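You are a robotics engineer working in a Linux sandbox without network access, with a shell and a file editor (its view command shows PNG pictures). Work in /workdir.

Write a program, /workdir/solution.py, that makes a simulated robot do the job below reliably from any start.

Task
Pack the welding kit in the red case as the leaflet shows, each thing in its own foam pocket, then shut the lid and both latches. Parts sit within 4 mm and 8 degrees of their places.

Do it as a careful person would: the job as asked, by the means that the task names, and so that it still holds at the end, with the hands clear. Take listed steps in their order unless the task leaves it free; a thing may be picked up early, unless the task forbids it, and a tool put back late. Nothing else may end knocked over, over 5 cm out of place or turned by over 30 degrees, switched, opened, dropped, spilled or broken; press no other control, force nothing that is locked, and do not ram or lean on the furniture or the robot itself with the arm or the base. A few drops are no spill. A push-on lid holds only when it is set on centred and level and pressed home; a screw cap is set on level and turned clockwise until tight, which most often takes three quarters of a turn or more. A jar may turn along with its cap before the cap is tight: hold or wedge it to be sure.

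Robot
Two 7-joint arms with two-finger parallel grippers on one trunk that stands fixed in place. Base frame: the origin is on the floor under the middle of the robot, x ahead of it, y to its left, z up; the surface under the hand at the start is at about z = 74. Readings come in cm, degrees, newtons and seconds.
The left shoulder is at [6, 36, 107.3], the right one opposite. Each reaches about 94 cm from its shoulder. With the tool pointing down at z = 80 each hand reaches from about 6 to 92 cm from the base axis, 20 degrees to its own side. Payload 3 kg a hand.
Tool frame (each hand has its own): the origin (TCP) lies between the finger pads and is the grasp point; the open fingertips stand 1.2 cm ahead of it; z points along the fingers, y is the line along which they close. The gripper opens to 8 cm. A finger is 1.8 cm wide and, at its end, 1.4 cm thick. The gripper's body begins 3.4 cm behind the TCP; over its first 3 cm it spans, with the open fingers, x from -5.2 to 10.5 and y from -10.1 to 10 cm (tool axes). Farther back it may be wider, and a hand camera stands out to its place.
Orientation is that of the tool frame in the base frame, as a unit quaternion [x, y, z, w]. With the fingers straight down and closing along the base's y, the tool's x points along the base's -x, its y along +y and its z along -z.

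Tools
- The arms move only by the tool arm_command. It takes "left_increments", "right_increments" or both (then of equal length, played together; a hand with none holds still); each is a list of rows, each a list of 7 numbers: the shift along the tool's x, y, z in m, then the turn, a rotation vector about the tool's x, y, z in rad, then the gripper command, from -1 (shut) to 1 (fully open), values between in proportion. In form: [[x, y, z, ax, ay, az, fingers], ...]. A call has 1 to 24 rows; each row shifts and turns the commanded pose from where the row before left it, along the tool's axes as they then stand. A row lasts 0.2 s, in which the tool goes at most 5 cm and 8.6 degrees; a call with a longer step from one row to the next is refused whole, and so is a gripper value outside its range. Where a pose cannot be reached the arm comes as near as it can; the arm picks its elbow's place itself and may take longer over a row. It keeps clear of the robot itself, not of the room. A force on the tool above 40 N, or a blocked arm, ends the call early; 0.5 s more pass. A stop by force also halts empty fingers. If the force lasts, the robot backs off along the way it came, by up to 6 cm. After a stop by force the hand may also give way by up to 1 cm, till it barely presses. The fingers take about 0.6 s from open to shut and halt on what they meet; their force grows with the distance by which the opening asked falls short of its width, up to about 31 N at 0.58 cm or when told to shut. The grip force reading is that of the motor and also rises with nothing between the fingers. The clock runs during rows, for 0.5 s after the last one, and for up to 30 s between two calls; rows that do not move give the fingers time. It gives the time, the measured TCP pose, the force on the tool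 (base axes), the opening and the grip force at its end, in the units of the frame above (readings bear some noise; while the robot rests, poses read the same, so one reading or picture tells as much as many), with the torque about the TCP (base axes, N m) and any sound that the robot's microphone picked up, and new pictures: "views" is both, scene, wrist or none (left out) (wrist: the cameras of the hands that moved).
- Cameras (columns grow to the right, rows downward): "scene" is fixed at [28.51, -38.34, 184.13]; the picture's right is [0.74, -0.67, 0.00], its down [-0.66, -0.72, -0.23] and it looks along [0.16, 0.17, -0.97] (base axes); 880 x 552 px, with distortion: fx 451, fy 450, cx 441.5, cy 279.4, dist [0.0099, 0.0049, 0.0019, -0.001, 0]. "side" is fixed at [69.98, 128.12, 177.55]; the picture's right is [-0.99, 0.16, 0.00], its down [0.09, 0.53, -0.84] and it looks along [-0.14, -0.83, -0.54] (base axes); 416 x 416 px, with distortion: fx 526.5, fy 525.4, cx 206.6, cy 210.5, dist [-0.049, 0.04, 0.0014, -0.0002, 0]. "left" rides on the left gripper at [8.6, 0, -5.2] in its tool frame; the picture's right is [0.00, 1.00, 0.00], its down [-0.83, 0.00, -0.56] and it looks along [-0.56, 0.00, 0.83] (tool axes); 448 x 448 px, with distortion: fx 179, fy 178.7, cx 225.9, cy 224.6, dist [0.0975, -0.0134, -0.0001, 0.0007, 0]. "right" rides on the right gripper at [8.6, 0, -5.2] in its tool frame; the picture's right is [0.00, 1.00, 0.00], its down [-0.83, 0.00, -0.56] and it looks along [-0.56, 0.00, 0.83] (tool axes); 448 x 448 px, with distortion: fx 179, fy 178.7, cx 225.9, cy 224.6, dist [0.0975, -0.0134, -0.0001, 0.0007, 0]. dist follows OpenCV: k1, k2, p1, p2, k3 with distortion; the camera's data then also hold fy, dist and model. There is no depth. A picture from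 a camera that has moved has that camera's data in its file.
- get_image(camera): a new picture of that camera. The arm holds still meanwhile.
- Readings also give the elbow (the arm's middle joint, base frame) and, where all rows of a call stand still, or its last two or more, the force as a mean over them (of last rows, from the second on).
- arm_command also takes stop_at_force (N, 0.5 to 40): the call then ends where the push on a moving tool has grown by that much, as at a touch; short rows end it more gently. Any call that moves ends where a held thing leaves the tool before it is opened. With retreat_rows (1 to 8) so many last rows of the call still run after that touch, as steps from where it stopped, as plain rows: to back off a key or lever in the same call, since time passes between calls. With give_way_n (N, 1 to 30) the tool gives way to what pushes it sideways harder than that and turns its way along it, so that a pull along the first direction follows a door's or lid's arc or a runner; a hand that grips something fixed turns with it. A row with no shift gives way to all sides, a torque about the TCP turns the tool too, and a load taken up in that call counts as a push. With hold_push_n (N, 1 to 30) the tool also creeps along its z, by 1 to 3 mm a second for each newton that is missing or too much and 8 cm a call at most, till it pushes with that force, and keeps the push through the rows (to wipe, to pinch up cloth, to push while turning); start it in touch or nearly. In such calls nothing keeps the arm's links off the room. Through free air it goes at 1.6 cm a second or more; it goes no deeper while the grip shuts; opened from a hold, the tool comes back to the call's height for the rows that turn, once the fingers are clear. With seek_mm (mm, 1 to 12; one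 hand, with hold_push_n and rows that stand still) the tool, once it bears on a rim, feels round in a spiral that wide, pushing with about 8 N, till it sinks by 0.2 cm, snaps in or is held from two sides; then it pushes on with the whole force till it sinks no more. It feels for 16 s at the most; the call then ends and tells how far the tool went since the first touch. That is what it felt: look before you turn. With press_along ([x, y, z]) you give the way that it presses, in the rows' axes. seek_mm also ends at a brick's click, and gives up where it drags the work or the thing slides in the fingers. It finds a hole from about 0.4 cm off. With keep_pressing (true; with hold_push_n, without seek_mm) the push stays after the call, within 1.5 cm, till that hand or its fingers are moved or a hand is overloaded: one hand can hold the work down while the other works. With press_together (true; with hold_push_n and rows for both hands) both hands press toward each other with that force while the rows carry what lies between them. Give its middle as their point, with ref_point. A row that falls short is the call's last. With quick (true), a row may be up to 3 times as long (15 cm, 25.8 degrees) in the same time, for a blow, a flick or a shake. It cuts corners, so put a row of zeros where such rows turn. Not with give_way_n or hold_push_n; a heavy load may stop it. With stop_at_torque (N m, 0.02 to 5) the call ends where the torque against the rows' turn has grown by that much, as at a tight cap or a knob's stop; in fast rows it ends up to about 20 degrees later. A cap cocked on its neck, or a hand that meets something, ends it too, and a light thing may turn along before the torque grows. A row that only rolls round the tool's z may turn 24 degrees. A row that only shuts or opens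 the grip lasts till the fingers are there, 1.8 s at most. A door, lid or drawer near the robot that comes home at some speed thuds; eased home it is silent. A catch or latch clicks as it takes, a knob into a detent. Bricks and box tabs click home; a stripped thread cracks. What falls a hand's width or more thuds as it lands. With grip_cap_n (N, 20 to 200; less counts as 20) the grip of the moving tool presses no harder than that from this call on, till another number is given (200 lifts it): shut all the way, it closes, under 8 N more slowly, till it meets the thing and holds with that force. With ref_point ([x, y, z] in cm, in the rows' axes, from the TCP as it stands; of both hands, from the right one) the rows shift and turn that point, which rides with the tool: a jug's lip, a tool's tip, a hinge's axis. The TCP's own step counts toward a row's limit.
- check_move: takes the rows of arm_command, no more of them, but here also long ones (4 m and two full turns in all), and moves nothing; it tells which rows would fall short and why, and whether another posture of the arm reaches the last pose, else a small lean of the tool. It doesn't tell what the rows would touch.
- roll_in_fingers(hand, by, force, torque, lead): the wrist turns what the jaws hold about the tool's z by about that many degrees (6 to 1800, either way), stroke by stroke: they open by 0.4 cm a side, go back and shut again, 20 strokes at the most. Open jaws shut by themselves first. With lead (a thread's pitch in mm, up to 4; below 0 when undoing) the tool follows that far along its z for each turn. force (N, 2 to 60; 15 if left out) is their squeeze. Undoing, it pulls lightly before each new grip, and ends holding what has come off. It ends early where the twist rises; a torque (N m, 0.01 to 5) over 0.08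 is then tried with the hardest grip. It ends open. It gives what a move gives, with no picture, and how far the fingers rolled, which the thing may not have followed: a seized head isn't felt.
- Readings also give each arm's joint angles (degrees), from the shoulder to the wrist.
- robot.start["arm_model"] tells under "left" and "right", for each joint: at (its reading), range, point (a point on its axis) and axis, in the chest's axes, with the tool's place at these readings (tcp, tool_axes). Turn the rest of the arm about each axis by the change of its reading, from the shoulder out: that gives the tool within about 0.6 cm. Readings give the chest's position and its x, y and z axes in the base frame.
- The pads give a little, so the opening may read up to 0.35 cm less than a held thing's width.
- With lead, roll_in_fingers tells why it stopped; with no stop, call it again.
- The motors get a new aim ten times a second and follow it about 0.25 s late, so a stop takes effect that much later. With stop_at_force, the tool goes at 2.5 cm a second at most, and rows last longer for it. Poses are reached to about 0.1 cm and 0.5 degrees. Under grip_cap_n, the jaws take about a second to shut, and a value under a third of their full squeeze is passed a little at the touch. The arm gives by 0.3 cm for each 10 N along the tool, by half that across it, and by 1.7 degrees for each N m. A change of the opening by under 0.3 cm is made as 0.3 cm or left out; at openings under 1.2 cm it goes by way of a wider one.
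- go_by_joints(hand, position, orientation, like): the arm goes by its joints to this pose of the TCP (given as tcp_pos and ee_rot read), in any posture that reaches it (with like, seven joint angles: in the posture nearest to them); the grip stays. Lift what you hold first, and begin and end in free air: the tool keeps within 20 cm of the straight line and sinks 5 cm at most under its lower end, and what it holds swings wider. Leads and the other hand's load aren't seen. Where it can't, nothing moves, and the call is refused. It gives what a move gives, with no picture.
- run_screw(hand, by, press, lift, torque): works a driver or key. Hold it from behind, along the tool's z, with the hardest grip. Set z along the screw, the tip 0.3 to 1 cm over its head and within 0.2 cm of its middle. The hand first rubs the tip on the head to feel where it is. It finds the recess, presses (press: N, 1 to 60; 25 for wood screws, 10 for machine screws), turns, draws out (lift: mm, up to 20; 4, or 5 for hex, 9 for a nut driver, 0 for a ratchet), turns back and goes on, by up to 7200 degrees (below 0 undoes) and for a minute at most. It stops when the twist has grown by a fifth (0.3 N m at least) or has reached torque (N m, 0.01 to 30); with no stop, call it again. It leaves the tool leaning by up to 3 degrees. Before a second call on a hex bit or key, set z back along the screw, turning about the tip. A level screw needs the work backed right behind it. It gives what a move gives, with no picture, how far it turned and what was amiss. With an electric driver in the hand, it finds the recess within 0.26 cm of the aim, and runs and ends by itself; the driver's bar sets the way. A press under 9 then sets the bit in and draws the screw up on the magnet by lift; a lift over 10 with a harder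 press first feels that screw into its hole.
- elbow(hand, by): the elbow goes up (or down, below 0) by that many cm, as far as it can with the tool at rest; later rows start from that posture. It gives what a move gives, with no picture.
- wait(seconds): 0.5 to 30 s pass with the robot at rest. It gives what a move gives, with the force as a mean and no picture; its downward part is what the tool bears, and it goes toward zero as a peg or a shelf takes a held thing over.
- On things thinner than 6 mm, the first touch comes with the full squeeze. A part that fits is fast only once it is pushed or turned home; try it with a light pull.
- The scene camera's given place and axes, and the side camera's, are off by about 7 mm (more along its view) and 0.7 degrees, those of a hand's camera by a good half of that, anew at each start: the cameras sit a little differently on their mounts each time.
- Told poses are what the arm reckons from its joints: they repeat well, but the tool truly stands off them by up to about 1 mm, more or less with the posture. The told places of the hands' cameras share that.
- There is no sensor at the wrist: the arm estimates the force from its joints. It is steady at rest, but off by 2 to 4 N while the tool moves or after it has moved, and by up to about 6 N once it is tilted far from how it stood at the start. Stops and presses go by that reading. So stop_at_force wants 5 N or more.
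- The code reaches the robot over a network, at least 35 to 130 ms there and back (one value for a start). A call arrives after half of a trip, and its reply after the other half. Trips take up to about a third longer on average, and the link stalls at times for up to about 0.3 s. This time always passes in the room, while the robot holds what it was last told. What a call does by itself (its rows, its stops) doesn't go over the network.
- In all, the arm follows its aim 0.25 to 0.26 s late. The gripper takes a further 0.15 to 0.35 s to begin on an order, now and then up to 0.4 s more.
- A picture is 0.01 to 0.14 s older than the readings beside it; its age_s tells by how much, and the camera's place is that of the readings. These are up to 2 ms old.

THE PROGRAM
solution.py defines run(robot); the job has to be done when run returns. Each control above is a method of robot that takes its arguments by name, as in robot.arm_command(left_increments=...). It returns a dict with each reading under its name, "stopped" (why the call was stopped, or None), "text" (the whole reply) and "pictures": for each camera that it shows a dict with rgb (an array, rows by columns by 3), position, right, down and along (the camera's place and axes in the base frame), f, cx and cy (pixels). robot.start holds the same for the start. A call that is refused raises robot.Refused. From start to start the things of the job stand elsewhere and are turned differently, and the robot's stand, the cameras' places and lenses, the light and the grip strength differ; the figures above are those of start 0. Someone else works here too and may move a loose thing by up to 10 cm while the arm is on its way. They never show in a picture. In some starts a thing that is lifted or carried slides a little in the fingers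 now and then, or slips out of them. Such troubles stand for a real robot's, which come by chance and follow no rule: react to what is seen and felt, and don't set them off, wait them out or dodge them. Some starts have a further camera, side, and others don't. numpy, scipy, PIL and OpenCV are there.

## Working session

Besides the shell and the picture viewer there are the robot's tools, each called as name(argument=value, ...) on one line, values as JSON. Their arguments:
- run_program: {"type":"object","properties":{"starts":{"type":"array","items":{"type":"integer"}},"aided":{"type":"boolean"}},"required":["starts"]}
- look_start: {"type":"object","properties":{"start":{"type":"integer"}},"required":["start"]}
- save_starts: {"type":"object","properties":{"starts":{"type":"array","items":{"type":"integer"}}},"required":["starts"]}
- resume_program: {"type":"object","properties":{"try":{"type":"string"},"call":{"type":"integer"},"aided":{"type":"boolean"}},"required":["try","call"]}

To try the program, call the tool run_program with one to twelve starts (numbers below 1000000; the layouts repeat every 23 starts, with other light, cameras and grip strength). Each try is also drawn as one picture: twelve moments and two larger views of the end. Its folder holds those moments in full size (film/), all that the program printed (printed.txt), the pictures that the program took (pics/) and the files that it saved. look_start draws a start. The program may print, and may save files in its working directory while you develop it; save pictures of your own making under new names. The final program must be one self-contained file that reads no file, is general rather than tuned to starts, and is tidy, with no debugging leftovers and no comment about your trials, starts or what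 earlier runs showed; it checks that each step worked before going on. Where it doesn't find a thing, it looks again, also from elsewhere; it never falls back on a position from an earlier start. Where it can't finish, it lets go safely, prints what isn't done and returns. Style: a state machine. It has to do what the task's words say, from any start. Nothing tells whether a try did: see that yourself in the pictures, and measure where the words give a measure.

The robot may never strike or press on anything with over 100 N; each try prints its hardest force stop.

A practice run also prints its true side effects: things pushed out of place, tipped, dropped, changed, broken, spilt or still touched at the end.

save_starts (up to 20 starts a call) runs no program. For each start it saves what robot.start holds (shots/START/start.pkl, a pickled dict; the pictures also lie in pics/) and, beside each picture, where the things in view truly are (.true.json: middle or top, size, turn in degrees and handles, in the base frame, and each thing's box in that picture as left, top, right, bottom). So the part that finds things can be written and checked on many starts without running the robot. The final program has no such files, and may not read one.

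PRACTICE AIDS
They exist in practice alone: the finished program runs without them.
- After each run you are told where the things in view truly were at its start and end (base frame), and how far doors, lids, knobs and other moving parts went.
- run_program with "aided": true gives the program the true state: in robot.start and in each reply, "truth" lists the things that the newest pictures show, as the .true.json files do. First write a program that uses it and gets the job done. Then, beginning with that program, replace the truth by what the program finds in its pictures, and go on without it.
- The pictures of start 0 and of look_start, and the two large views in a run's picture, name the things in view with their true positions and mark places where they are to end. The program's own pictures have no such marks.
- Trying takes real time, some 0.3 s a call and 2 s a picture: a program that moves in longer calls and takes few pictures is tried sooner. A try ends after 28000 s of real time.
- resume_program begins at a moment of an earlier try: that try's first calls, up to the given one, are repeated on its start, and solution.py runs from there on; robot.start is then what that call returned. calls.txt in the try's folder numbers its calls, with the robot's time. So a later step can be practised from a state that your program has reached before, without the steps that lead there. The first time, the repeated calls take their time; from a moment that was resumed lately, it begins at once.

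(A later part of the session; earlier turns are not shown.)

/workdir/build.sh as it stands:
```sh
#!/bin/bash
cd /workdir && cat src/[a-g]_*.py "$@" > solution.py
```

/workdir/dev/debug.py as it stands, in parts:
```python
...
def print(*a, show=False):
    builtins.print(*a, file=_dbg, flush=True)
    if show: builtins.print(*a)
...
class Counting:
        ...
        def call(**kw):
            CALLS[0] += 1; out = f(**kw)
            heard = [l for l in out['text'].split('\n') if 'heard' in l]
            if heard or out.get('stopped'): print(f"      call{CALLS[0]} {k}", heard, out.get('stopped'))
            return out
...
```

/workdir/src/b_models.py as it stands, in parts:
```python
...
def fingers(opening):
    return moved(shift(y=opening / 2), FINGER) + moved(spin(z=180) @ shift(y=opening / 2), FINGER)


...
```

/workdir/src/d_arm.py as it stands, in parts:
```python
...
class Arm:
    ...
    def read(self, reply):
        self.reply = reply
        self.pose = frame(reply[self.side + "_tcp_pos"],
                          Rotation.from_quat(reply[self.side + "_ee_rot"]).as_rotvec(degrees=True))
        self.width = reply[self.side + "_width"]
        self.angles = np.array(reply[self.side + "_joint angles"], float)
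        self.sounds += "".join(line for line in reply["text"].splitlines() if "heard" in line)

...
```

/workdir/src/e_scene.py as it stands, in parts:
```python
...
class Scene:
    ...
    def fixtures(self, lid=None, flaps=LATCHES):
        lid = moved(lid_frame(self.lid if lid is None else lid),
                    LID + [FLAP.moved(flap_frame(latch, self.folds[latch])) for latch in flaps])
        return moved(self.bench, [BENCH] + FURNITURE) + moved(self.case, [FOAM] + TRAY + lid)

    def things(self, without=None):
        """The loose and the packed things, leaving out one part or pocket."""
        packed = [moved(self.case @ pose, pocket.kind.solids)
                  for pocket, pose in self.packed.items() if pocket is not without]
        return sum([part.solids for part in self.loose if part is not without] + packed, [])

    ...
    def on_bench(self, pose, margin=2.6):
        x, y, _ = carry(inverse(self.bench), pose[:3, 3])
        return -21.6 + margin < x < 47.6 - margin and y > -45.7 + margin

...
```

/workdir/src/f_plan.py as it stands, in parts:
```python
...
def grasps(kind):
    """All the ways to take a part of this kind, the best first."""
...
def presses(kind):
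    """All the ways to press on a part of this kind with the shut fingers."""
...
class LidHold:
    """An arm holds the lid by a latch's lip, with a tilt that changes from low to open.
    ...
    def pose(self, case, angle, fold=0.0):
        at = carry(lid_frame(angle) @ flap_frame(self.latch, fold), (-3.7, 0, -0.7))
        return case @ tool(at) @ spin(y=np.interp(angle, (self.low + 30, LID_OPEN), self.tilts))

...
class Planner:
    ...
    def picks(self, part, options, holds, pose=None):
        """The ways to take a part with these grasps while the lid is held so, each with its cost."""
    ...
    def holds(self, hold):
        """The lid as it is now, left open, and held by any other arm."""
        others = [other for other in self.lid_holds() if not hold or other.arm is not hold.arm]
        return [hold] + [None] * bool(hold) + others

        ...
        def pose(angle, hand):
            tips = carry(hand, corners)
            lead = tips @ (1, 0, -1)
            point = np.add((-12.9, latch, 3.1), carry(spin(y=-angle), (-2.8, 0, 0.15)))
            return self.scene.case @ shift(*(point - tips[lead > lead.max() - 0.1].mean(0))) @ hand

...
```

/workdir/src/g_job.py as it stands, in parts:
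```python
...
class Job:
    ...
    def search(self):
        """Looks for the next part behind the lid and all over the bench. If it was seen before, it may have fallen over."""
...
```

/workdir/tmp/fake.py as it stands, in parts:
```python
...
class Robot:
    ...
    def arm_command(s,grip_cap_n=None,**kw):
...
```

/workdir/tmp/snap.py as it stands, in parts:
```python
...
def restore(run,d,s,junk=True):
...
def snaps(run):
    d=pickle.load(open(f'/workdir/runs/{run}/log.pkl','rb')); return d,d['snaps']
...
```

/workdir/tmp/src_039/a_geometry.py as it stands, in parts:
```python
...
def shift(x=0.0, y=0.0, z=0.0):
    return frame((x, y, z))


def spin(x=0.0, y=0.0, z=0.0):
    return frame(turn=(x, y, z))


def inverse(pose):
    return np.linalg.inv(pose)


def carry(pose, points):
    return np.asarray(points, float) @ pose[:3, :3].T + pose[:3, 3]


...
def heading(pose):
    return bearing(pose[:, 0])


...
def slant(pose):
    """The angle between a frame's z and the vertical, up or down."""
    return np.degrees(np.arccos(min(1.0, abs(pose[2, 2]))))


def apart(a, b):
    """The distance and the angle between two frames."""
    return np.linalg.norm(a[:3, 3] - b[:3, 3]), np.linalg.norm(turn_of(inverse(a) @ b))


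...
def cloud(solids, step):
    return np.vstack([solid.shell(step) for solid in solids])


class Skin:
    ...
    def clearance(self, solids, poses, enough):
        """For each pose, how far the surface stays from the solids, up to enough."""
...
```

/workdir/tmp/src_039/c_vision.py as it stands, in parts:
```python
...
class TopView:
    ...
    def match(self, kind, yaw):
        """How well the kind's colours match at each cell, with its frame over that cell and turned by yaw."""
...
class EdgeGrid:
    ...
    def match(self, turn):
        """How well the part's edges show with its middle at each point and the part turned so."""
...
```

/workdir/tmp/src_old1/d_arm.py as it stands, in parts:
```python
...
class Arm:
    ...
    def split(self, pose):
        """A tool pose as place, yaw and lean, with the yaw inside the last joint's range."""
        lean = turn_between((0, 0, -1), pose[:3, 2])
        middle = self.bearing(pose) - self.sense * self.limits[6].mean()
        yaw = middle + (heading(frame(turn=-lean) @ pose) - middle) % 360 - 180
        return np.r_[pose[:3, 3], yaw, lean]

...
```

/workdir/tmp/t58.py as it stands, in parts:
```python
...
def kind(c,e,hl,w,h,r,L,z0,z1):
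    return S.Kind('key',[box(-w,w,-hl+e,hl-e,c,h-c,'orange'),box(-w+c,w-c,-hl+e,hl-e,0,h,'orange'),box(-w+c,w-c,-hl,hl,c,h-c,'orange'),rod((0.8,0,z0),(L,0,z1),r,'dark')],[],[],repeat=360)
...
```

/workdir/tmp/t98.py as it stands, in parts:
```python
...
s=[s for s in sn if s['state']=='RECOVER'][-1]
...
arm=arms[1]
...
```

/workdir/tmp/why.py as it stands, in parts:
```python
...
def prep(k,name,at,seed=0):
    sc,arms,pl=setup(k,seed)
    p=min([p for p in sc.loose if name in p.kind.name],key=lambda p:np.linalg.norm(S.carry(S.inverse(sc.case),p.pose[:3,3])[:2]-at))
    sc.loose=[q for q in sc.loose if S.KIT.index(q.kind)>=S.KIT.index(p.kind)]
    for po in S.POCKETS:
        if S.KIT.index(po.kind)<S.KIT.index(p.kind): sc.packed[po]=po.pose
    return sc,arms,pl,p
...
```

```bash
cd /workdir; grep -h -E "PICK .*skew[4-6][0-9] " runs/0[234]*_start*/debug.txt /dev/null | grep -E "slant(2[6-9]|[3-5][0-9])" | wc -l
for f in runs/0{27,29,3*,40}*_start*/debug.txt; do s=${f%/*}; s=${s##*start}; grep -E "PICK (marker|stand foot|key) .*slant(2[6-9]|[3-5][0-9]) skew[4-6][0-9] |PULL" $f | sed -E "s/^\[[^]]*\]/L$((s%23))/" ; done | sed -E 's/\.[0-9]+//g; s/\. / /g' | sort | uniq -c | cut -c1-130; grep -n -B2 -A3 "skews\|pulls" src/b_models.py | sed -n 1,10p; grep -n -A9 -E "^(MARKER|FOOT|KEY) =" src/b_models.py; cat tmp/why.py | head -30; cat tmp/allfeas.sh
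```

```text
40
      2 L1 PICK stand foot [26 -8] right yaw-122 slant40 skew48 open6 lid12  
      1 L1 PICK stand foot [26 -9] right yaw-122 slant40 skew48 open6 lid12  
      1 L10 PICK stand foot [26 15] right yaw-160 slant28 skew48 open6 lid12  
      1 L14 PICK stand foot [28 16] left yaw-171 slant40 skew58 open7 lid12  
      3 L14 PICK stand foot [28 16] left yaw-172 slant40 skew58 open7 lid12  
      1 L14 PICK stand foot [28 16] right yaw-172 slant28 skew58 open7 lid12  
      1 L14 PICK stand foot [30 17] left yaw-165 slant52 skew58 open6 lid12  
      1 L15 PICK stand foot [25 14] left yaw167 slant28 skew58 open7 lid12  
      1 L15 PICK stand foot [26  13] left yaw157 slant28 skew48 open6 lid12  
      1 L15 PICK stand foot [26 15] left yaw161 slant28 skew58 open7 lid12  
      1 L15 PICK stand foot [28  13] left yaw158 slant34 skew58 open6 lid12  
      1 L15 PICK stand foot [28  14] left yaw158 slant34 skew58 open7 lid12  
      1 L15 PICK stand foot [28 13] left yaw159 slant34 skew58 open6 lid12  
      2 L15 PICK stand foot [28 14 ] left yaw-138 slant34 skew58 open7 lid12  
      2 L16 PICK stand foot [27 15] left yaw178 slant52 skew48 open6 lid12  
      1 L17 PICK stand foot [24 -1] left yaw154 slant28 skew48 open6 lid12  
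      2 L19 PICK marker [ 24 -11] right yaw153 slant28 skew58 open7 lid12  
      1 L19 PICK marker [ 24 -11] right yaw154 slant28 skew58 open7 lid12  
      1 L20 PICK marker [ 25  -12] right yaw-168 slant28 skew58 open7 lid12  
      1 L6 PULL key [ 30  -15] right yaw179 slant28 skew0 open0 lid12  [-4   0 -0 ]
      1 L6 PULL key [ 30 -15] right yaw179 slant28 skew0 open0 lid12  [-4   0 -0 ]
      1 L7 PICK marker [ 29 -10] right yaw132 slant46 skew58 open7 lid12  
      2 L7 PICK marker [ 30 -14] right yaw132 slant46 skew58 open7 lid12  
      1 L7 PICK marker [ 31  -13] right yaw132 slant46 skew58 open7 lid12  
      2 L7 PICK marker [ 31 -13] right yaw132 slant46 skew58 open7 lid12  
      1 L7 PICK marker [ 31 -14] right yaw132 slant46 skew58 open7 lid12  
     32 L7 PULL marker [34 -9] right yaw149 slant52 skew0 open0 lid12  [-4 -5  0  ]
      2 L7 PULL marker [34 -9] right yaw149 slant52 skew0 open0 lid12  [-4 -5 -0  ]
      2 L7 PULL marker [34 -9] right yaw150 slant52 skew0 open0 lid12  [-4 -5  0  ]
117-    width: float
118-    yaws: tuple = tuple(range(0, 360, 5))
119:    skews: tuple = ()
120-    leans: tuple = ()
121-    offsets: tuple = ()
122-
--
130-    """A sort of part, with its pockets (x, y, yaw). It looks the same after a turn by repeat.
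131-
132:    Pressed on at one of its tops, it can be drawn along the bench toward one of the headings in pulls.
241:MARKER = Kind(
242-    "marker", [box(-0.75, 0.75, -5, 1.8, 1.02, 1.06, "white"), box(-0.31, 0.31, -5, 1.8, 1.06, 1.5, "white"),
243-               box(-0.7, 0.7, -5, 1.8, 0, 1.02), rod((0, 1.8, 0.75), (0, 5, 0.75), 0.77, "dark")],
244-    [Grip((0, y, 0.45), 1.5, (90, 270), SKEWS, LEANS) for y in (0, -1.5, 1.5, -2.8, 2.8, -4, 4)],
245-    [(-5.625, -0.965, -90)], 0.7, 360,
246-    [oblong_edges(-10.71, -0.54, -1.85, -0.08)],
247-    tops=tuple((0, y, 1.5) for y in (0, -2, 2.5, -4, 4)), pulls=(90, 270, 70, 110, 250, 290), topple=45,
248-    cores=[box(-0.75, 0.75, y - 1, y + 1, 0.4, 1.1) for y in (0, -2, 2.8, -4, 4)], sway=7)
249:FOOT = Kind("stand foot", [box(-4, 4, -1, 1, 0, 2.2, "blue"), mark(0.4, 2.2, "white")],
250-            [Grip((x, 0, z), 2.0, (0, 180), SKEWS) for x in (0, -1.5, 1.5, -2.8, 2.8) for z in (0.6, 1.15, 1.6)],
251-            [(-2.02, -8.27, 90), (-8.82, -8.27, 90)], 1.0, 180,
252-            [oblong_edges(-3.085, -0.96, -12.335, -4.21), oblong_edges(-9.88, -7.755, -12.335, -4.21)],
253-            tops=tuple((x, 0, 2.2) for x in (0, -2.5, 2.5)), pulls=(0, 180, -15, 15, 165, 195),
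254-            cores=[box(x - 1, x + 1, -1, 1, 0, 2.2) for x in (0, -1.5, 1.5, -3, 3)], sway=7)
255:KEY = Kind(
256-    "key", [box(-0.76, 0.76, -3.35, 3.35, 0.17, 1.41, "orange"), box(-0.61, 0.61, -3.35, 3.35, 0, 1.58, "orange"),
257-            box(-0.61, 0.61, -3.55, 3.55, 0.17, 1.41, "orange"), rod((0.8, 0, 0.8), (11.1, 0, 0.8), 0.31, "dark")],
258-    [Grip((0, y, 0.6), 1.6, (90, 270), SKEWS) for y in (-1.7, 1.7, -2.6, 2.6)]
259-    + [Grip((x, 0, 0.25), 0.6, (0, 180), SKEWS) for x in (2.6, 4.5)], [(-5.425, -16.275, 90)], 0.73, 360,
260-    [polygon_edges([(-1.74, -15.39), (-1.74, -17.16), (-9.09, -17.16), (-9.09, -15.39), (-5.88, -15.39),
261-                    (-5.88, -4.87), (-4.99, -4.87), (-4.99, -15.39)])],
262-    tops=tuple((0, y, 1.6) for y in (0, -2.5, 2.5)), pulls=(0, 45, 90, 270, 315), topple=45,
263-    cores=[box(-0.78, 0.78, y - 1, y + 1, 0.17, 1.41) for y in (-1.7, 1.7, -2.5, 2.5)]
264-    + [box(x - 1, x + 1, -0.3, 0.3, 0.7, 0.9) for x in (2.6, 4.5)], sway=7)
from feas import *
def why(arm,pose,solids,opening,case):
    an,ok=arm.postures([pose])
    if not ok[0]:
        bad=[f"j{i+1}={a:.0f}" for i,a in enumerate(an[0]) if not arm.limits[i,0]<=a<=arm.limits[i,1]]; return 'reach '+' '.join(bad)
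    m,r=arm.links(an); res=[]
    for s in solids:
        d=s.distance(m[0])-r-arm.ELBOW_PLAY; res.append((d.min(),f'link{d.argmin()}',s))
        for nm,(p,pad) in zip(('fing','palm','cam','wrist'),[(S.cloud(b,.7),p) for b,p in ((S.fingers(opening),0),(S.PALM,.3),(S.CAMERA_BODY,.3),(S.BODIES[arm.side][-3:],.3))]): res.append((s.distance(S.carry(pose,p)).min()-pad,nm,s))
    d,nm,s=min(res,key=lambda x:x[0]); return f"{d:.1f} {nm}/{S.carry(S.inverse(case),s.pose[:3,3]).round().astype(int)}"
def prep(k,name,at,seed=0):
    sc,arms,pl=setup(k,seed)
    p=min([p for p in sc.loose if name in p.kind.name],key=lambda p:np.linalg.norm(S.carry(S.inverse(sc.case),p.pose[:3,3])[:2]-at))
    sc.loose=[q for q in sc.loose if S.KIT.index(q.kind)>=S.KIT.index(p.kind)]
    for po in S.POCKETS:
        if S.KIT.index(po.kind)<S.KIT.index(p.kind): sc.packed[po]=po.pose
    return sc,arms,pl,p
def go(k,name,at,n=2,seed=0):
    sc,arms,pl,p=prep(k,name,at,seed)
    print('L',k,name,S.carry(S.inverse(sc.case),p.pose[:3,3]),round(S.heading(p.pose)))
    for hold in [None]+pl.lid_holds():
      for arm in ([pl.other(hold.arm)] if hold else arms[at[1]>0:][:1]):
        so=pl.obstacles(arm,hold,p); G=S.grasps(p.kind); W=np.array([g.way(p.pose) for g in G]); op=np.array([g.span+.6 for g in G])
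        r=np.min([arm.hand_room(arm.side,W[:,j],so,op) for j in range(3)],0); o=np.argsort(-r)[:1]; r2=np.min([arm.room(W[:,j],so,op) for j in range(3)],0); o=list(dict.fromkeys(list(o)+list(np.argsort(-r2)[:1])))
        for i in o: print('  ',arm.side[0]+'L'*bool(hold),f"y{yaw(W[i,0]):.0f} t{S.slant(W[i,0]):.0f} s{S.apart(G[i].before,G[i].after)[1]:.0f}",' | '.join(why(arm,w,so,op[i],sc.case) for w in W[i]))
if __name__=='__main__':
    for a in eval(sys.argv[1]): go(*a)
cd /workdir; (OMP_NUM_THREADS=1 timeout 570 python3 tmp/feas.py 0 1 2 3 4 5 6 7 8 9 10 11 > tmp/f1.txt 2>&1 & OMP_NUM_THREADS=1 timeout 570 python3 tmp/feas.py 12 13 14 15 16 17 18 19 20 21 22 > tmp/f2.txt 2>&1; wait); cat tmp/f1.txt tmp/f2.txt 
```

```bash
cd /workdir; sed -n 1,40p tmp/feas.py; cat > tmp/t121.py <<'E'
from why import *
import time
def desc(part,p): return f"{p.arm.side[0]}{'L' if p.hold else ''} t{S.slant(part.pose@p.grasp.before):.0f} s{S.apart(p.grasp.before,p.grasp.after)[1]:.0f}"
cases=[(1,'foot',(26,-8)),(10,'foot',(26,15)),(14,'foot',(28,16)),(15,'foot',(28,14)),(16,'foot',(27,15)),(17,'foot',(24,-1)),(19,'marker',(24,-11)),(20,'marker',(25,-12)),(7,'marker',(34,-9))]
for k,name,at in cases[int(sys.argv[1])::2]:
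    sc,arms,pl,p=prep(k,name,at); kind=p.kind; holds=pl.holds(None)
    if k==7: p.pose=S.shift(-3.6,-4.6)@p.pose
    t=time.time(); ways=pl.picks(p,S.grasps(kind),holds)
    print('L',k,name,S.carry(S.inverse(sc.case),p.pose[:3,3])[:2].round(1),round(S.heading(p.pose)),[(round(c,1),desc(p,w)) for c,w in ways[:2]], 'gentlest',min([(S.slant(p.pose@w.grasp.before)*S.apart(w.grasp.before,w.grasp.after)[1],desc(p,w)) for c,w in ways],default=None),f'{time.time()-t:.0f}s',flush=True)
    starts=pl.picks(p,S.presses(kind),holds); options=list({q.grasp:None for _,q in starts})
    around=sc.fixtures(S.LID_OPEN)[1:]+sc.things(p)
    for length in (4,7,10):
        out=[]
        for yw in kind.pulls:
            step=(p.pose@S.spin(z=yw))[:3,0]*length
            poses=np.array([S.shift(*step*s)@p.pose for s in np.linspace(0,1,length+1)])
            rooms=kind.skin.clearance(around,poses,.5)
            if rooms.min()>rooms[0]-.1 and sc.on_bench(poses[-1]) and starts:
                ends={(q.arm,q.hold,q.grasp):c for c,q in pl.picks(p,options,holds,poses[-1])}
                drags=[(c+ends[q.arm,q.hold,q.grasp],q) for c,q in starts if (q.arm,q.hold,q.grasp) in ends]
                after=drags and pl.picks(p,S.grasps(kind),holds,poses[-1])
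                if len(after)>3: out.append((round(after[3][0],1),yw,desc(p,after[0][1]),'by',desc(p,min(drags,key=lambda w:w[0])[1])))
        print('    ',length,sorted(out)[:2],flush=True)
E
cd tmp; (OMP_NUM_THREADS=1 timeout 560 python3 t121.py 0 > a0.txt 2>&1 & OMP_NUM_THREADS=1 timeout 560 python3 t121.py 1 > a1.txt 2>&1; wait); cat a0.txt a1.txt
```

```text
import sys; sys.path.insert(0,'/workdir/tmp')
from show import *
import time
np.set_printoptions(suppress=True,precision=1)
L=pickle.load(open('/workdir/tmp/layouts.pkl','rb'))
KEYS={1:(18.3,-32.2,65),2:(20.7,-17,-76),3:(19.6,-26.6,-73),4:(18.8,-25,-73),5:(18.3,-25,-81),6:(28,-15,-146),8:(21,-32,11),9:(21.8,-16.3,-25),11:(19,-14,-89),12:(19,-8,10),13:(20,-28,0),16:(18,-30,-54),17:(24,-28,-10),18:(22,-22,16),19:(19,-34,28),20:(13.4,-26.3,-90),22:(24,-32,8)}
class R: pass
def kind_of(n):
    for k in S.KIT:
        if k.name in n: return k
def setup(k,seed=0):
    r=R(); r.start=pickle.load(open(f'/workdir/shots/{k}/start.pkl','rb')); arms=[S.Arm(r,'right'),S.Arm(r,'left')]
    c=L[k]['case']; sc=S.Scene(S.frame((c[0,3],c[1,3],76.18),(0,0,S.heading(c))))
    for t in L[k]['things']:
        kd=kind_of(t['name'])
        if kd is not S.KEY: sc.loose.append(S.Part(kd,S.frame((*t['centre'][:2],74),(0,0,t['yaw']))))
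    rng=np.random.default_rng(k+seed)
    while True:
        u,v,y=KEYS[k] if k in KEYS and not seed else (rng.uniform(15,32),rng.uniform(-22,10),rng.uniform(-180,180))
        p=sc.case@S.frame((u,v,-2.18),(0,0,y))
        if k in KEYS and not seed or S.distance(sc.fixtures()[1:]+sc.things(),S.carry(p,S.KEY.shell)).min()>1.5: break
    sc.loose.append(S.Part(S.KEY,p))
    return sc,arms,S.Planner(sc,arms)
def yaw(p): return np.degrees(np.arctan2(-p[0,1]-p[1,0],p[1,1]-p[0,0]))*-1
if __name__=='__main__':
  for k in map(int,sys.argv[1:]):
    sc,arms,pl=setup(k); t0=time.time()
    out=[f"L{k} "+' '.join(f"{h.arm.side[0]}{h.latch:.0f}/{h.low}" for h in pl.lid_holds())]
    for pocket in S.POCKETS:
        ps=[p for p in sc.loose if p.kind is pocket.kind]
        if not ps: continue
        for p in ps:
            t=time.time(); pk=pl.pick(p,pocket)
            if pk: break
        uv=S.carry(S.inverse(sc.case),p.pose[:3,3])
        nm=''.join(w[:3] for w in p.kind.name.split()[:2])
        if pk is None: out.append(f"!!{nm}({uv[0]:.0f},{uv[1]:.0f},{S.heading(p.pose):.0f})")
        elif not pk.direct:
            g=pk.grasp; sk=S.apart(g.before,g.after)[1]
            out.append(f"{nm}({uv[0]:.0f},{uv[1]:.0f}){pk.arm.side[0]}"+('L' if pk.hold else '')+f"t{S.slant(g.after):.0f}"+(f's{sk:.0f}' if sk>1 else '')+(f' PULL{pk.pull[:2]}' if pk.pull is not None else ''))
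L 1 foot [26.3 -8.5] 106 [(np.float64(12.4), 'rL t28 s48'), (np.float64(12.9), 'rL t40 s48')] gentlest (np.float64(919.9999999999999), 'rL t46 s20') 6s
     4 [(np.float64(12.2), 15, 'rL t28 s48', 'by', 'rL t28 s0'), (np.float64(12.6), 0, 'rL t34 s48', 'by', 'rL t28 s0')]
     7 [(np.float64(11.8), 15, 'rL t22 s48', 'by', 'rL t28 s0'), (np.float64(12.1), 0, 'rL t28 s48', 'by', 'rL t28 s0')]
     10 [(np.float64(10.9), 15, 'rL t15 s48', 'by', 'rL t28 s0'), (np.float64(11.9), 0, 'rL t28 s48', 'by', 'rL t28 s0')]
L 14 foot [27.9 18. ] 130 [(np.float64(16.5), 'lL t46 s58'), (np.float64(17.2), 'lL t46 s58')] gentlest (np.float64(2320.000000000002), 'lL t40 s58') 6s
     4 [(np.float64(8.7), 15, 'lL t22 s20', 'by', 'lL t40 s0'), (np.float64(10.9), 0, 'lL t22 s20', 'by', 'lL t46 s0')]
     7 [(np.float64(6.3), 0, 'lL t22 s0', 'by', 'lL t46 s0'), (np.float64(6.5), 15, 'lL t15 s20', 'by', 'lL t40 s0')]
     10 [(np.float64(4.6), 0, 'lL t8 s0', 'by', 'lL t40 s0'), (np.float64(6.3), 15, 'lL t0 s35', 'by', 'lL t28 s0')]
L 16 foot [28.  15.3] 131 [(np.float64(13.8), 'lL t28 s58'), (np.float64(14.2), 'lL t40 s48')] gentlest (np.float64(1276.0), 'lL t22 s58') 3s
     4 [(np.float64(9.7), 15, 'lL t15 s35', 'by', 'lL t28 s0'), (np.float64(10.8), 0, 'lL t22 s35', 'by', 'lL t28 s0')]
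     7 [(np.float64(7.9), 0, 'lL t22 s20', 'by', 'rL t40 s0'), (np.float64(10.2), -15, 'lL t34 s0', 'by', 'lL t46 s0')]
     10 [(np.float64(6.1), 0, 'lL t8 s20', 'by', 'lL t40 s0'), (np.float64(6.6), 15, 'lL t0 s35', 'by', 'lL t28 s0')]
L 19 marker [ 24.4 -11.2] 6 [(np.float64(12.0), 'rL t28 s58'), (np.float64(12.0), 'rL t28 s48')] gentlest (np.float64(1.061416089448145e-13), 'rL t46 s0') 5s
     4 [(np.float64(11.9), 70, 'rL t28 s48', 'by', 'rL t28 s0'), (np.float64(12.0), 290, 'rL t46 s20', 'by', 'rL t28 s0')]
     7 [(np.float64(11.3), 70, 'rL t46 s20', 'by', 'rL t28 s0'), (np.float64(11.9), 250, 'rL t28 s48', 'by', 'rL t15 s0')]
     10 [(np.float64(11.6), 250, 'rL t15 s58', 'by', 'rL t15 s0'), (np.float64(12.1), 90, 'lL t22 s48', 'by', 'rL t15 s0')]
L 7 marker [ 31.  -13.8] -16 [(np.float64(15.6), 'rL t46 s58'), (np.float64(15.8), 'rL t46 s58')] gentlest (np.float64(2667.9999999999995), 'rL t46 s58') 3s
     4 [(np.float64(14.1), 250, 'rL t46 s58', 'by', 'rL t46 s0'), (np.float64(15.5), 270, 'rL t46 s58', 'by', 'rL t46 s0')]
     7 [(np.float64(15.8), 110, 'rL t46 s58', 'by', 'rL t40 s0')]
     10 [(np.float64(15.2), 110, 'rL t34 s48', 'by', 'rL t40 s0')]
L 10 foot [26.5 15.6] -28 [(np.float64(10.6), 'lL t22 s35'), (np.float64(10.6), 'lL t22 s35')] gentlest (np.float64(440.0), 'lL t22 s20') 6s
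     4 [(np.float64(7.2), 165, 'lL t15 s0', 'by', 'lL t15 s0'), (np.float64(7.9), 180, 'lL t0 s20', 'by', 'lL t15 s0')]
     7 [(np.float64(5.1), 165, 'lL t15 s0', 'by', 'lL t15 s0')]
     10 [(np.float64(5.3), 165, 'lL t0 s20', 'by', 'lL t28 s0')]
L 15 foot [28.6 14.6] -80 [(np.float64(15.0), 'rL t52 s48'), (np.float64(15.0), 'rL t52 s48')] gentlest (np.float64(2496.0), 'rL t52 s48') 3s
     4 [(np.float64(18.8), 195, 'rL t52 s48', 'by', 'rL t52 s0')]
     7 []
     10 []
L 17 foot [23.7 -1.2] 106 [(np.float64(9.5), 'lL t22 s35'), (np.float64(9.8), 'lL t15 s35')] gentlest (np.float64(0.0), 'lL t34 s0') 2s
     4 [(np.float64(10.2), -15, 'lL t22 s35', 'by', 'rL t15 s0'), (np.float64(10.2), 165, 'lL t22 s35', 'by', 'rL t15 s0')]
     7 [(np.float64(10.2), 165, 'lL t22 s35', 'by', 'rL t15 s0'), (np.float64(10.6), 180, 'rL t52 s0', 'by', 'rL t28 s0')]
     10 [(np.float64(10.6), 165, 'lL t22 s35', 'by', 'rL t15 s0'), (np.float64(11.2), 180, 'rL t52 s0', 'by', 'rL t28 s0')]
L 20 marker [ 25.1 -11.8] -20 [(np.float64(10.2), 'rL t22 s35'), (np.float64(11.2), 'rL t28 s20')] gentlest (np.float64(9.542671802458453e-15), 'rL t30 s0') 4s
     4 [(np.float64(9.3), 110, 'rL t28 s20', 'by', 'rL t28 s0'), (np.float64(10.9), 250, 'rL t15 s35', 'by', 'rL t28 s0')]
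     7 [(np.float64(9.3), 110, 'rL t28 s20', 'by', 'rL t28 s0'), (np.float64(9.8), 270, 'rL t8 s58', 'by', 'rL t28 s0')]
     10 [(np.float64(8.1), 270, 'rL t8 s48', 'by', 'rL t28 s0'), (np.float64(9.3), 110, 'rL t28 s20', 'by', 'rL t28 s0')]
```

```bash
cd /workdir
sed -n 603,609p runs/040_start214/calls.txt
cat > dev/w1.py <<'E'
import numpy as np
from scipy.spatial.transform import Rotation
MODE = 'steps'
SIDE = 'right'
def run(robot):
    r = robot.start; w0 = r[SIDE+'_width']; R = Rotation.from_quat(r[SIDE+'_ee_rot']); up = R.inv().apply([0,0,1.]); z0 = r[SIDE+'_tcp_pos'][2]
    def cmd(rows, **k):
        o = robot.arm_command(**{SIDE+'_increments': [list(map(float, x)) for x in rows]}, **k)
        print(f"w{o[SIDE+'_width']} g{o[SIDE+'_gripper_force']} F{o[SIDE+'_contact_force']} dz{o[SIDE+'_tcp_pos'][2]-z0:.2f}", (o['stopped'] or '')[:60]); return o
    def row(w, d=(0,0,0), a=(0,0,0)): return [*np.array(d)/100, *np.radians(a), max(-1, 2*w/8-1)]
    print('start', w0)
    if MODE == 'plain': cmd([row(0)]*4)
    if MODE == 'cap': cmd([row(0)]*4, grip_cap_n=20); cmd([row(0)]*4, grip_cap_n=200)
    if MODE == 'steps':
        ws = np.arange(w0-.4, 1.0, -.4)
        for part in np.array_split(ws, 4): cmd([row(w) for w in part])
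        cmd([row(0)]*4)
    if MODE == 'dither':
        ws = np.arange(w0-.4, 1.0, -.4)
        for part in np.array_split(ws, 4): cmd([x for w in part for x in (row(w, up*.25), row(w, -up*.25))])
        cmd([row(0)]*4)
    if MODE == 'sway':
        ws = np.arange(w0-.4, 1.0, -.4)
        for part in np.array_split(ws, 4): cmd([x for w in part for x in (row(w, (0,.2,0)), row(w, (0,-.4,0)), row(w, (0,.2,0)))])
        cmd([row(0)]*4)
    cmd([row(0, up*.4)]*3, views='wrist')
E
cp dev/w1.py solution.py
```

```text
603 1221.4 s go_by_joints
604 1222.2 s arm_command
605 1225.3 s arm_command
606 1227.7 s arm_command
607 1229.7 s arm_command
608 1231.4 s arm_command
609 1233.2 s arm_command
```

resume_program(try="040_start214", call=605)

```text
start 214: the program ran to its end; ended at 1235 s after 6 calls; force stops 0; side effects: kc latch left is still touched; picture: runs/041_start214/film.png
truly, at the start (base frame, cm): finished welder with tied flex middle [54.2, -43.8, 76.9], turned 169.0 degrees; small cup die middle [40.2, 13.9, 75.5], turned -103.0 degrees; small nose die middle [46.9, 32.9, 75.7], turned -173.0 degrees; medium cup die middle [54.4, 29.4, 75.6], turned 123.0 degrees; medium nose die middle [49.2, 22.9, 75.8], turned -80.0 degrees; large nose die middle [50.5, 15.8, 75.9], turned -59.0 degrees; die bolt middle [30.5, 15.7, 75.6], turned -13.0 degrees; die bolt middle [57.8, 12.6, 75.6], turned 167.0 degrees; die bolt middle [41.9, 32.4, 75.6], turned 68.0 degrees; white trial coupler middle [69.9, 22.3, 75.7], turned -95.0 degrees; white trial coupler middle [30.1, 33.2, 75.7], turned 66.0 degrees; blue stand foot middle [56.7, 40.0, 75.1], turned -77.0 degrees; blue stand foot middle [59.8, 18.3, 75.1], turned 163.0 degrees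; yellow tape measure middle [33.8, -38.9, 75.3], turned -141.0 degrees; orange die key middle [66.6, -17.2, 74.8], turned 133.0 degrees; right latch of the red case middle [67.4, -20.0, 102.7], turned to 75.0 degrees (shut 0.0, open 80.0)
truly, at the end (base frame, cm): finished welder with tied flex middle [52.0, -5.7, 77.5], turned -90.0 degrees; small cup die middle [43.2, 6.8, 76.1], turned -88.0 degrees; small nose die middle [37.9, 6.7, 76.3], turned -173.0 degrees; medium cup die middle [43.2, 1.4, 76.2], turned 93.0 degrees; medium nose die middle [37.8, 1.4, 76.4], turned -80.0 degrees; large nose die middle [37.8, -4.7, 76.5], turned -51.0 degrees; die bolt middle [48.6, -22.0, 76.2], turned -13.0 degrees; die bolt middle [48.7, -26.2, 76.2], turned -28.0 degrees; die bolt middle [48.6, -24.2, 76.2], turned 6.0 degrees; white trial coupler middle [49.4, 6.9, 76.3], turned -20.0 degrees; white trial coupler middle [49.5, 3.2, 76.3], turned 157.0 degrees; blue stand foot middle [56.7, 40.0, 75.1], turned -77.0 degrees; blue stand foot middle [59.8, 18.3, 75.1], turned 163.0 degrees; yellow tape measure middle [54.1, -24.1, 76.3], turned -92.0 degrees; pipe marker middle [73.8, -20.9, 74.7], turned 14.0 degrees; orange die key middle [67.4, 28.9, 74.8], turned -166.0 degrees
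truly, parts that move: right latch of the red case turns from 0 (shut) to 80 (open) degrees: 75 at the start, 31 to 80 on the way, 66 at the end; lid of the red case turns from 0 (shut) to 105 (open) degrees: 105 at the start, 105 to 105 on the way, 105 at the end; left latch of the red case turns from 0 (shut) to 80 (open) degrees: 75 at the start, 72.4 to 80 on the way, 80 at the end
start 7.29
w5.7 g0.1 F[0.1, 0.5, -0.3] dz-0.03 
w4.1 g0.0 F[0.0, 0.4, -1.2] dz0.00 
w2.53 g1.4 F[0.2, -0.1, -0.5] dz0.00 
w1.28 g5.4 F[-0.7, 0.0, 1.2] dz0.07 
w0.0 g30.7 F[0.2, 0.2, -0.9] dz0.03 stopped in row 1 (right hand): the held thing left the tool;
w0.0 g30.3 F[-0.6, 0.7, -2.4] dz1.23
```

```bash
cd /workdir; ./build.sh; cat > tmp/t122.py <<'E'
from snap import *
import glob,re
def at(g): 
    tip=S.carry(g.before,S.cloud(S.fingers(0),20)); low=tip[np.argsort(tip[:,2])[:4]].mean(0); return low.round(1)
jobs=[]
for f in sorted(glob.glob('/workdir/runs/0[34]*_start*/debug.txt')):
    run=f.split('/')[3]
    if int(run[:3])<34: continue
    L=open(f).read().split('\n')
    for i,l in enumerate(L):
        m=re.match(r'\[\d+s cpu\d+ call(\d+)\] PICK (marker|stand foot|key) \[ *([-\d.]+) +([-\d.]+) *\] (\w+) yaw(-?\d+) slant(\d+) skew(\d+) open([\d.]+)',l)
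        if m and 30<int(m[8])<60:
            body=[]
            for x in L[i+1:]:
                if x.startswith('['): nxt=x;break
                body.append(x)
            b=' '.join(body); load=re.search(r'load (\S+ n\d+ d\[[^]]*\])',b)
            out='40N' if 'limit at 40' in b else 'closed' if 'closed to' in b else 'slip' if 'slipped' in b else 'blocked' if 'not get' in b else 'again' if 'INSPECT' in nxt else 'ok'
            if out!='again': jobs.append((run,m,out,load and load[1]))
for run,m,out,load in jobs[int(sys.argv[1])::2]:
    d,ss=snaps(run); s=[s for s in ss if s['call']<=int(m[1]) and s['state']=='CHOOSE'][-1]
    sc,arms,pl=restore(run,d,s); uv=np.array([float(m[3]),float(m[4])])
    p=min([p for p in sc.loose if p.kind.name==m[2]],key=lambda p:np.linalg.norm(S.carry(S.inverse(sc.bench),p.pose[:3,3])[:2]-uv))
    if p.fallen: continue
    hold=s['hold'] and S.LidHold(arms[s['hold'][0]=='left'],*s['hold'][1:])
    ways=pl.picks(p,S.grasps(p.kind),[hold])
    same=[w for c,w in ways if round(S.slant(p.pose@w.grasp.before))==int(m[7]) and round(S.apart(w.grasp.before,w.grasp.after)[1])==int(m[8])]
    print(run[:3],'L',int(run.split('start')[1])%23,m[2],uv,f't{m[7]} s{m[8]}',out,same and at(same[0].grasp),load,len(ways),flush=True)
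E
cd tmp; (OMP_NUM_THREADS=1 timeout 560 python3 t122.py 0 > a0.txt 2>&1 & OMP_NUM_THREADS=1 timeout 560 python3 t122.py 1 > a1.txt 2>&1; wait); cat a0.txt a1.txt | sort -k4,4 -k3,3n | cut -c1-150; grep -n "^SKEWS\|^LEANS" ../src/*.py
```

```text
036 L 7 key [16.5 -4.4] t15 s35 ok [ 0.4 -1.1  0.6] 0.25 n46 d[0.12 0.03 0.01] 6
040 L 7 key [16.5 -4.3] t15 s35 ok [ 0.4 -1.1  0.6] 0.19 n52 d[-0.18  0.06 -0.01] 11
040 L 7 key [16.5 -4.4] t15 s35 ok [ 0.4 -1.1  0.6] 0.15 n51 d[-0.14  0.01 -0.02] 6
036 L 12 key [20.3 -7.5] t0 s35 ok [0.5 1.  0.6] 0.91 n72 d[-0.02 -0.01  0.03] 39
036 L 15 key [ 27.7 -10.9] t28 s35 ok [-0.3  2.1  0.6] 0.87 n51 d[ 0.77  0.13 -0.02] 33
040 L 15 key [ 27.7 -10.9] t28 s35 ok [-0.3  2.1  0.6] 0.90 n52 d[ 0.77  0.09 -0.01] 36
040 L 15 key [ 27.8 -10.8] t28 s35 ok [-0.3  2.1  0.6] 0.91 n53 d[0.21 0.02 0.07] 32
034 L 4 marker [30.5 -4.1] t28 s35 ok [-0.3  4.4  0.4] 0.73 n45 d[ 0.12 -0.07  0.02] 15
037 L 4 marker [30.4 -4.2] t28 s35 ok [-0.3  4.4  0.4] 0.67 n45 d[-0.03  0.12 -0.01] 16
036 L 7 marker [ 31.1 -14.3] t46 s58 ok [ 0.  -2.8  0.4] 0.87 n7 d[0.13 0.01 0.  ] 22
040 L 7 marker [ 28.7 -12.1] t46 s35 closed [ 0.  -0.   0.4] None 57
040 L 7 marker [ 31.  -13.9] t46 s58 40N [ 0.  -2.8  0.4] 0.00 n11 d[ 0. -0.  0.] 22
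040 L 7 marker [ 31.2 -13.9] t46 s58 closed [ 0.  -4.   0.4] None 21
040 L 13 marker [ 25.9 -14.6] t40 s35 ok [ 0.1 -0.2  0.4] 0.33 n34 d[-0.25  0.16  0.  ] 36
040 L 13 marker [ 25.9 -14.6] t40 s35 ok [ 0.1 -0.2  0.4] 0.42 n29 d[-0.12  0.09 -0.  ] 35
037 L 18 marker [ 21.3 -41. ] t22 s58 ok [ 0.5 -1.2  0.4] 0.53 n50 d[-0.07  0.01 -0.06] 8
036 L 19 marker [ 24.2 -11.6] t28 s58 ok [-0.4  0.3  0.4] 0.89 n27 d[ 0.12 -0.01  0.02] 33
034 L 20 marker [ 25.  -12.5] t28 s58 ok [-0.4 -0.3  0.4] 0.44 n28 d[ 0.2  -0.04  0.01] 40
036 L 20 marker [ 24.9 -12.5] t22 s35 ok [-0.4  1.   0.4] 0.49 n19 d[-0.04 -0.03  0.01] 42
036 L 0 stand foot [16.4 15.3] t15 s48 ok [ 0.5 -0.5  1.2] 0.08 n39 d[ 0.15 -0.04  0.01] 9
034 L 1 stand foot [26.3 -8.8] t40 s48 ok [-0.1  0.1  1.2] 0.50 n26 d[ 0.15  0.06 -0.01] 46
037 L 1 stand foot [26.3 -8.8] t40 s48 ok [-0.1  0.1  1.2] 0.48 n28 d[ 0.05 -0.03 -0.01] 47
034 L 2 stand foot [17.8  9.4] t8 s48 ok [-0.9 -0.6  1.6] 0.23 n37 d[ 0.17 -0.03 -0.  ] 13
037 L 2 stand foot [17.8  9.6] t8 s48 ok [-0.9 -0.6  1.6] 0.49 n39 d[-0.11 -0.    0.02] 12
034 L 10 stand foot [26.1 15.3] t28 s48 ok [0.3 0.4 1.2] 0.79 n40 d[-0.24 -0.01 -0.07] 35
037 L 10 stand foot [26.1 15.2] t22 s35 ok [0.5 0.3 0.6] 0.79 n44 d[-0.1  -0.03 -0.08] 37
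036 L 14 stand foot [28.2 16.8] t40 s58 ok [1.6 0.2 1.2] 0.47 n37 d[-0.13  0.01 -0.03] 43
040 L 14 stand foot [28.3 16.8] t40 s58 ok [1.6 0.2 1.2] 0.43 n37 d[-0.04 -0.03 -0.03] 36
036 L 15 stand foot [25.7 14.9] t28 s58 ok [-2.5  0.4  1.2] 0.00 n24 d[ 0. -0.  0.] 24
036 L 15 stand foot [28.  13.9] t34 s58 closed [-2.7  0.2  1.6] None 4
040 L 15 stand foot [26.1 15.3] t28 s58 ok [-2.5  0.4  1.2] 0.00 n23 d[-0.  0. -0.] 4
040 L 15 stand foot [28.  14.1] t34 s58 ok [-2.6  0.3  1.2] 0.23 n12 d[0.25 0.06 0.  ] 4
040 L 15 stand foot [28.1 13.9] t34 s58 closed [-2.7  0.2  1.6] None 4
034 L 16 stand foot [27.6 15.6] t52 s48 ok [ 1.3 -0.2  1.2] 0.56 n30 d[ 0.22 -0.01 -0.01] 32
037 L 16 stand foot [27.5 15.7] t52 s48 ok [ 1.3 -0.2  1.2] 0.59 n30 d[ 0.17  0.   -0.01] 39
036 L 17 stand foot [24.3 -1.3] t22 s35 ok [0.5 0.3 0.6] 0.88 n42 d[ 0.06  0.01 -0.03] 49
040 L 17 stand foot [24.4 -1.1] t22 s35 ok [0.5 0.3 0.6] 0.90 n38 d[ 0.26 -0.01 -0.02] 47
040 L 17 stand foot [24.4 -1.2] t22 s35 ok [0.5 0.3 0.6] 0.95 n44 d[0.07 0.02 0.01] 56
036 L 19 stand foot [17.2 39.7] t0 s35 ok [-1.9  0.6  0.6] 0.92 n36 d[0.26 0.01 0.03] 113
034 L 20 stand foot [21.   6.6] t22 s48 ok [1.1 0.5 1.2] 0.22 n33 d[ 0.03 -0.01 -0.  ] 11
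036 L 20 stand foot [21.   6.5] t22 s48 ok [1.1 0.5 1.2] 0.85 n32 d[ 0.29 -0.01  0.01] 10
../src/b_models.py:124:SKEWS = (-58, -48, -35, -20, 20, 35, 48, 58)
../src/b_models.py:125:LEANS = (-10, -5, 5, 10)
```

```bash
cd /workdir; cp dev/w1.py solution.py
```

```text
(no output)
```

resume_program(try="040_start191", call=630)

```text
start 191: the program ran to its end; ended at 1350 s after 6 calls; force stops 0; side effects: kc marker is still touched; kc latch left is still touched; picture: runs/042_start191/film.png
truly, at the start (base frame, cm): finished welder with tied flex middle [54.2, -43.8, 76.9], turned 169.0 degrees; small cup die middle [40.2, 13.9, 75.5], turned -103.0 degrees; small nose die middle [46.9, 32.9, 75.7], turned -173.0 degrees; medium cup die middle [54.4, 29.4, 75.6], turned 123.0 degrees; medium nose die middle [49.2, 22.9, 75.8], turned -80.0 degrees; large nose die middle [50.5, 15.8, 75.9], turned -59.0 degrees; die bolt middle [30.5, 15.7, 75.6], turned -13.0 degrees; die bolt middle [57.8, 12.6, 75.6], turned 167.0 degrees; die bolt middle [41.9, 32.4, 75.6], turned 68.0 degrees; white trial coupler middle [69.9, 22.3, 75.7], turned -95.0 degrees; white trial coupler middle [30.1, 33.2, 75.7], turned 66.0 degrees; blue stand foot middle [56.7, 40.0, 75.1], turned -77.0 degrees; blue stand foot middle [59.8, 18.3, 75.1], turned 163.0 degrees; yellow tape measure middle [33.8, -38.9, 75.3], turned -141.0 degrees; pipe marker middle [81.1, -18.4, 74.7], turned -16.0 degrees; right latch of the red case middle [67.4, -20.0, 102.7], turned to 75.0 degrees (shut 0.0, open 80.0)
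truly, at the end (base frame, cm): finished welder with tied flex middle [52.1, -5.7, 77.5], turned -90.0 degrees; small cup die middle [43.3, 6.7, 76.1], turned 152.0 degrees; small nose die middle [38.0, 6.6, 76.3], turned -172.0 degrees; medium cup die middle [43.3, 1.3, 76.2], turned 153.0 degrees; medium nose die middle [37.9, 1.4, 76.4], turned -80.0 degrees; large nose die middle [37.9, -4.7, 76.5], turned -59.0 degrees; die bolt middle [48.9, -22.0, 76.2], turned -13.0 degrees; die bolt middle [48.9, -26.3, 76.2], turned 152.0 degrees; die bolt middle [48.7, -24.2, 76.2], turned 8.0 degrees; white trial coupler middle [49.5, 3.0, 76.3], turned -170.0 degrees; white trial coupler middle [49.5, 6.9, 76.3], turned -24.0 degrees; blue stand foot middle [56.7, 40.0, 75.1], turned -77.0 degrees; blue stand foot middle [59.8, 18.3, 75.1], turned 163.0 degrees; pipe marker middle [74.3, -21.6, 75.8], turned 31.0 degrees; orange die key middle [49.3, -33.0, 74.8], turned -2.0 degrees; left latch of the red case middle [32.6, 1.8, 84.2], turned to 80.0 degrees (shut 0.0, open 80.0)
truly, parts that move: right latch of the red case turns from 0 (shut) to 80 (open) degrees: 75 at the start, 33.1 to 80 on the way, 64.8 at the end; left latch of the red case turns from 0 (shut) to 80 (open) degrees: 75 at the start, 26.7 to 80 on the way, 80 at the end; lid of the red case turns from 0 (shut) to 105 (open) degrees: 105 at the start, 105 to 105 on the way, 105 at the end
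start 7.3
w5.7 g0.1 F[1.6, 2.4, -0.7] dz-0.01 
w4.1 g0.0 F[1.7, 2.3, -0.7] dz0.00 
w2.51 g0.1 F[1.8, 1.3, -0.6] dz-0.03 
w1.48 g17.4 F[0.1, 2.2, 2.7] dz0.05 
w1.44 g28.6 F[0.6, 1.9, 2.7] dz0.05 
w1.44 g29.4 F[0.5, 2.7, -2.2] dz1.14
```

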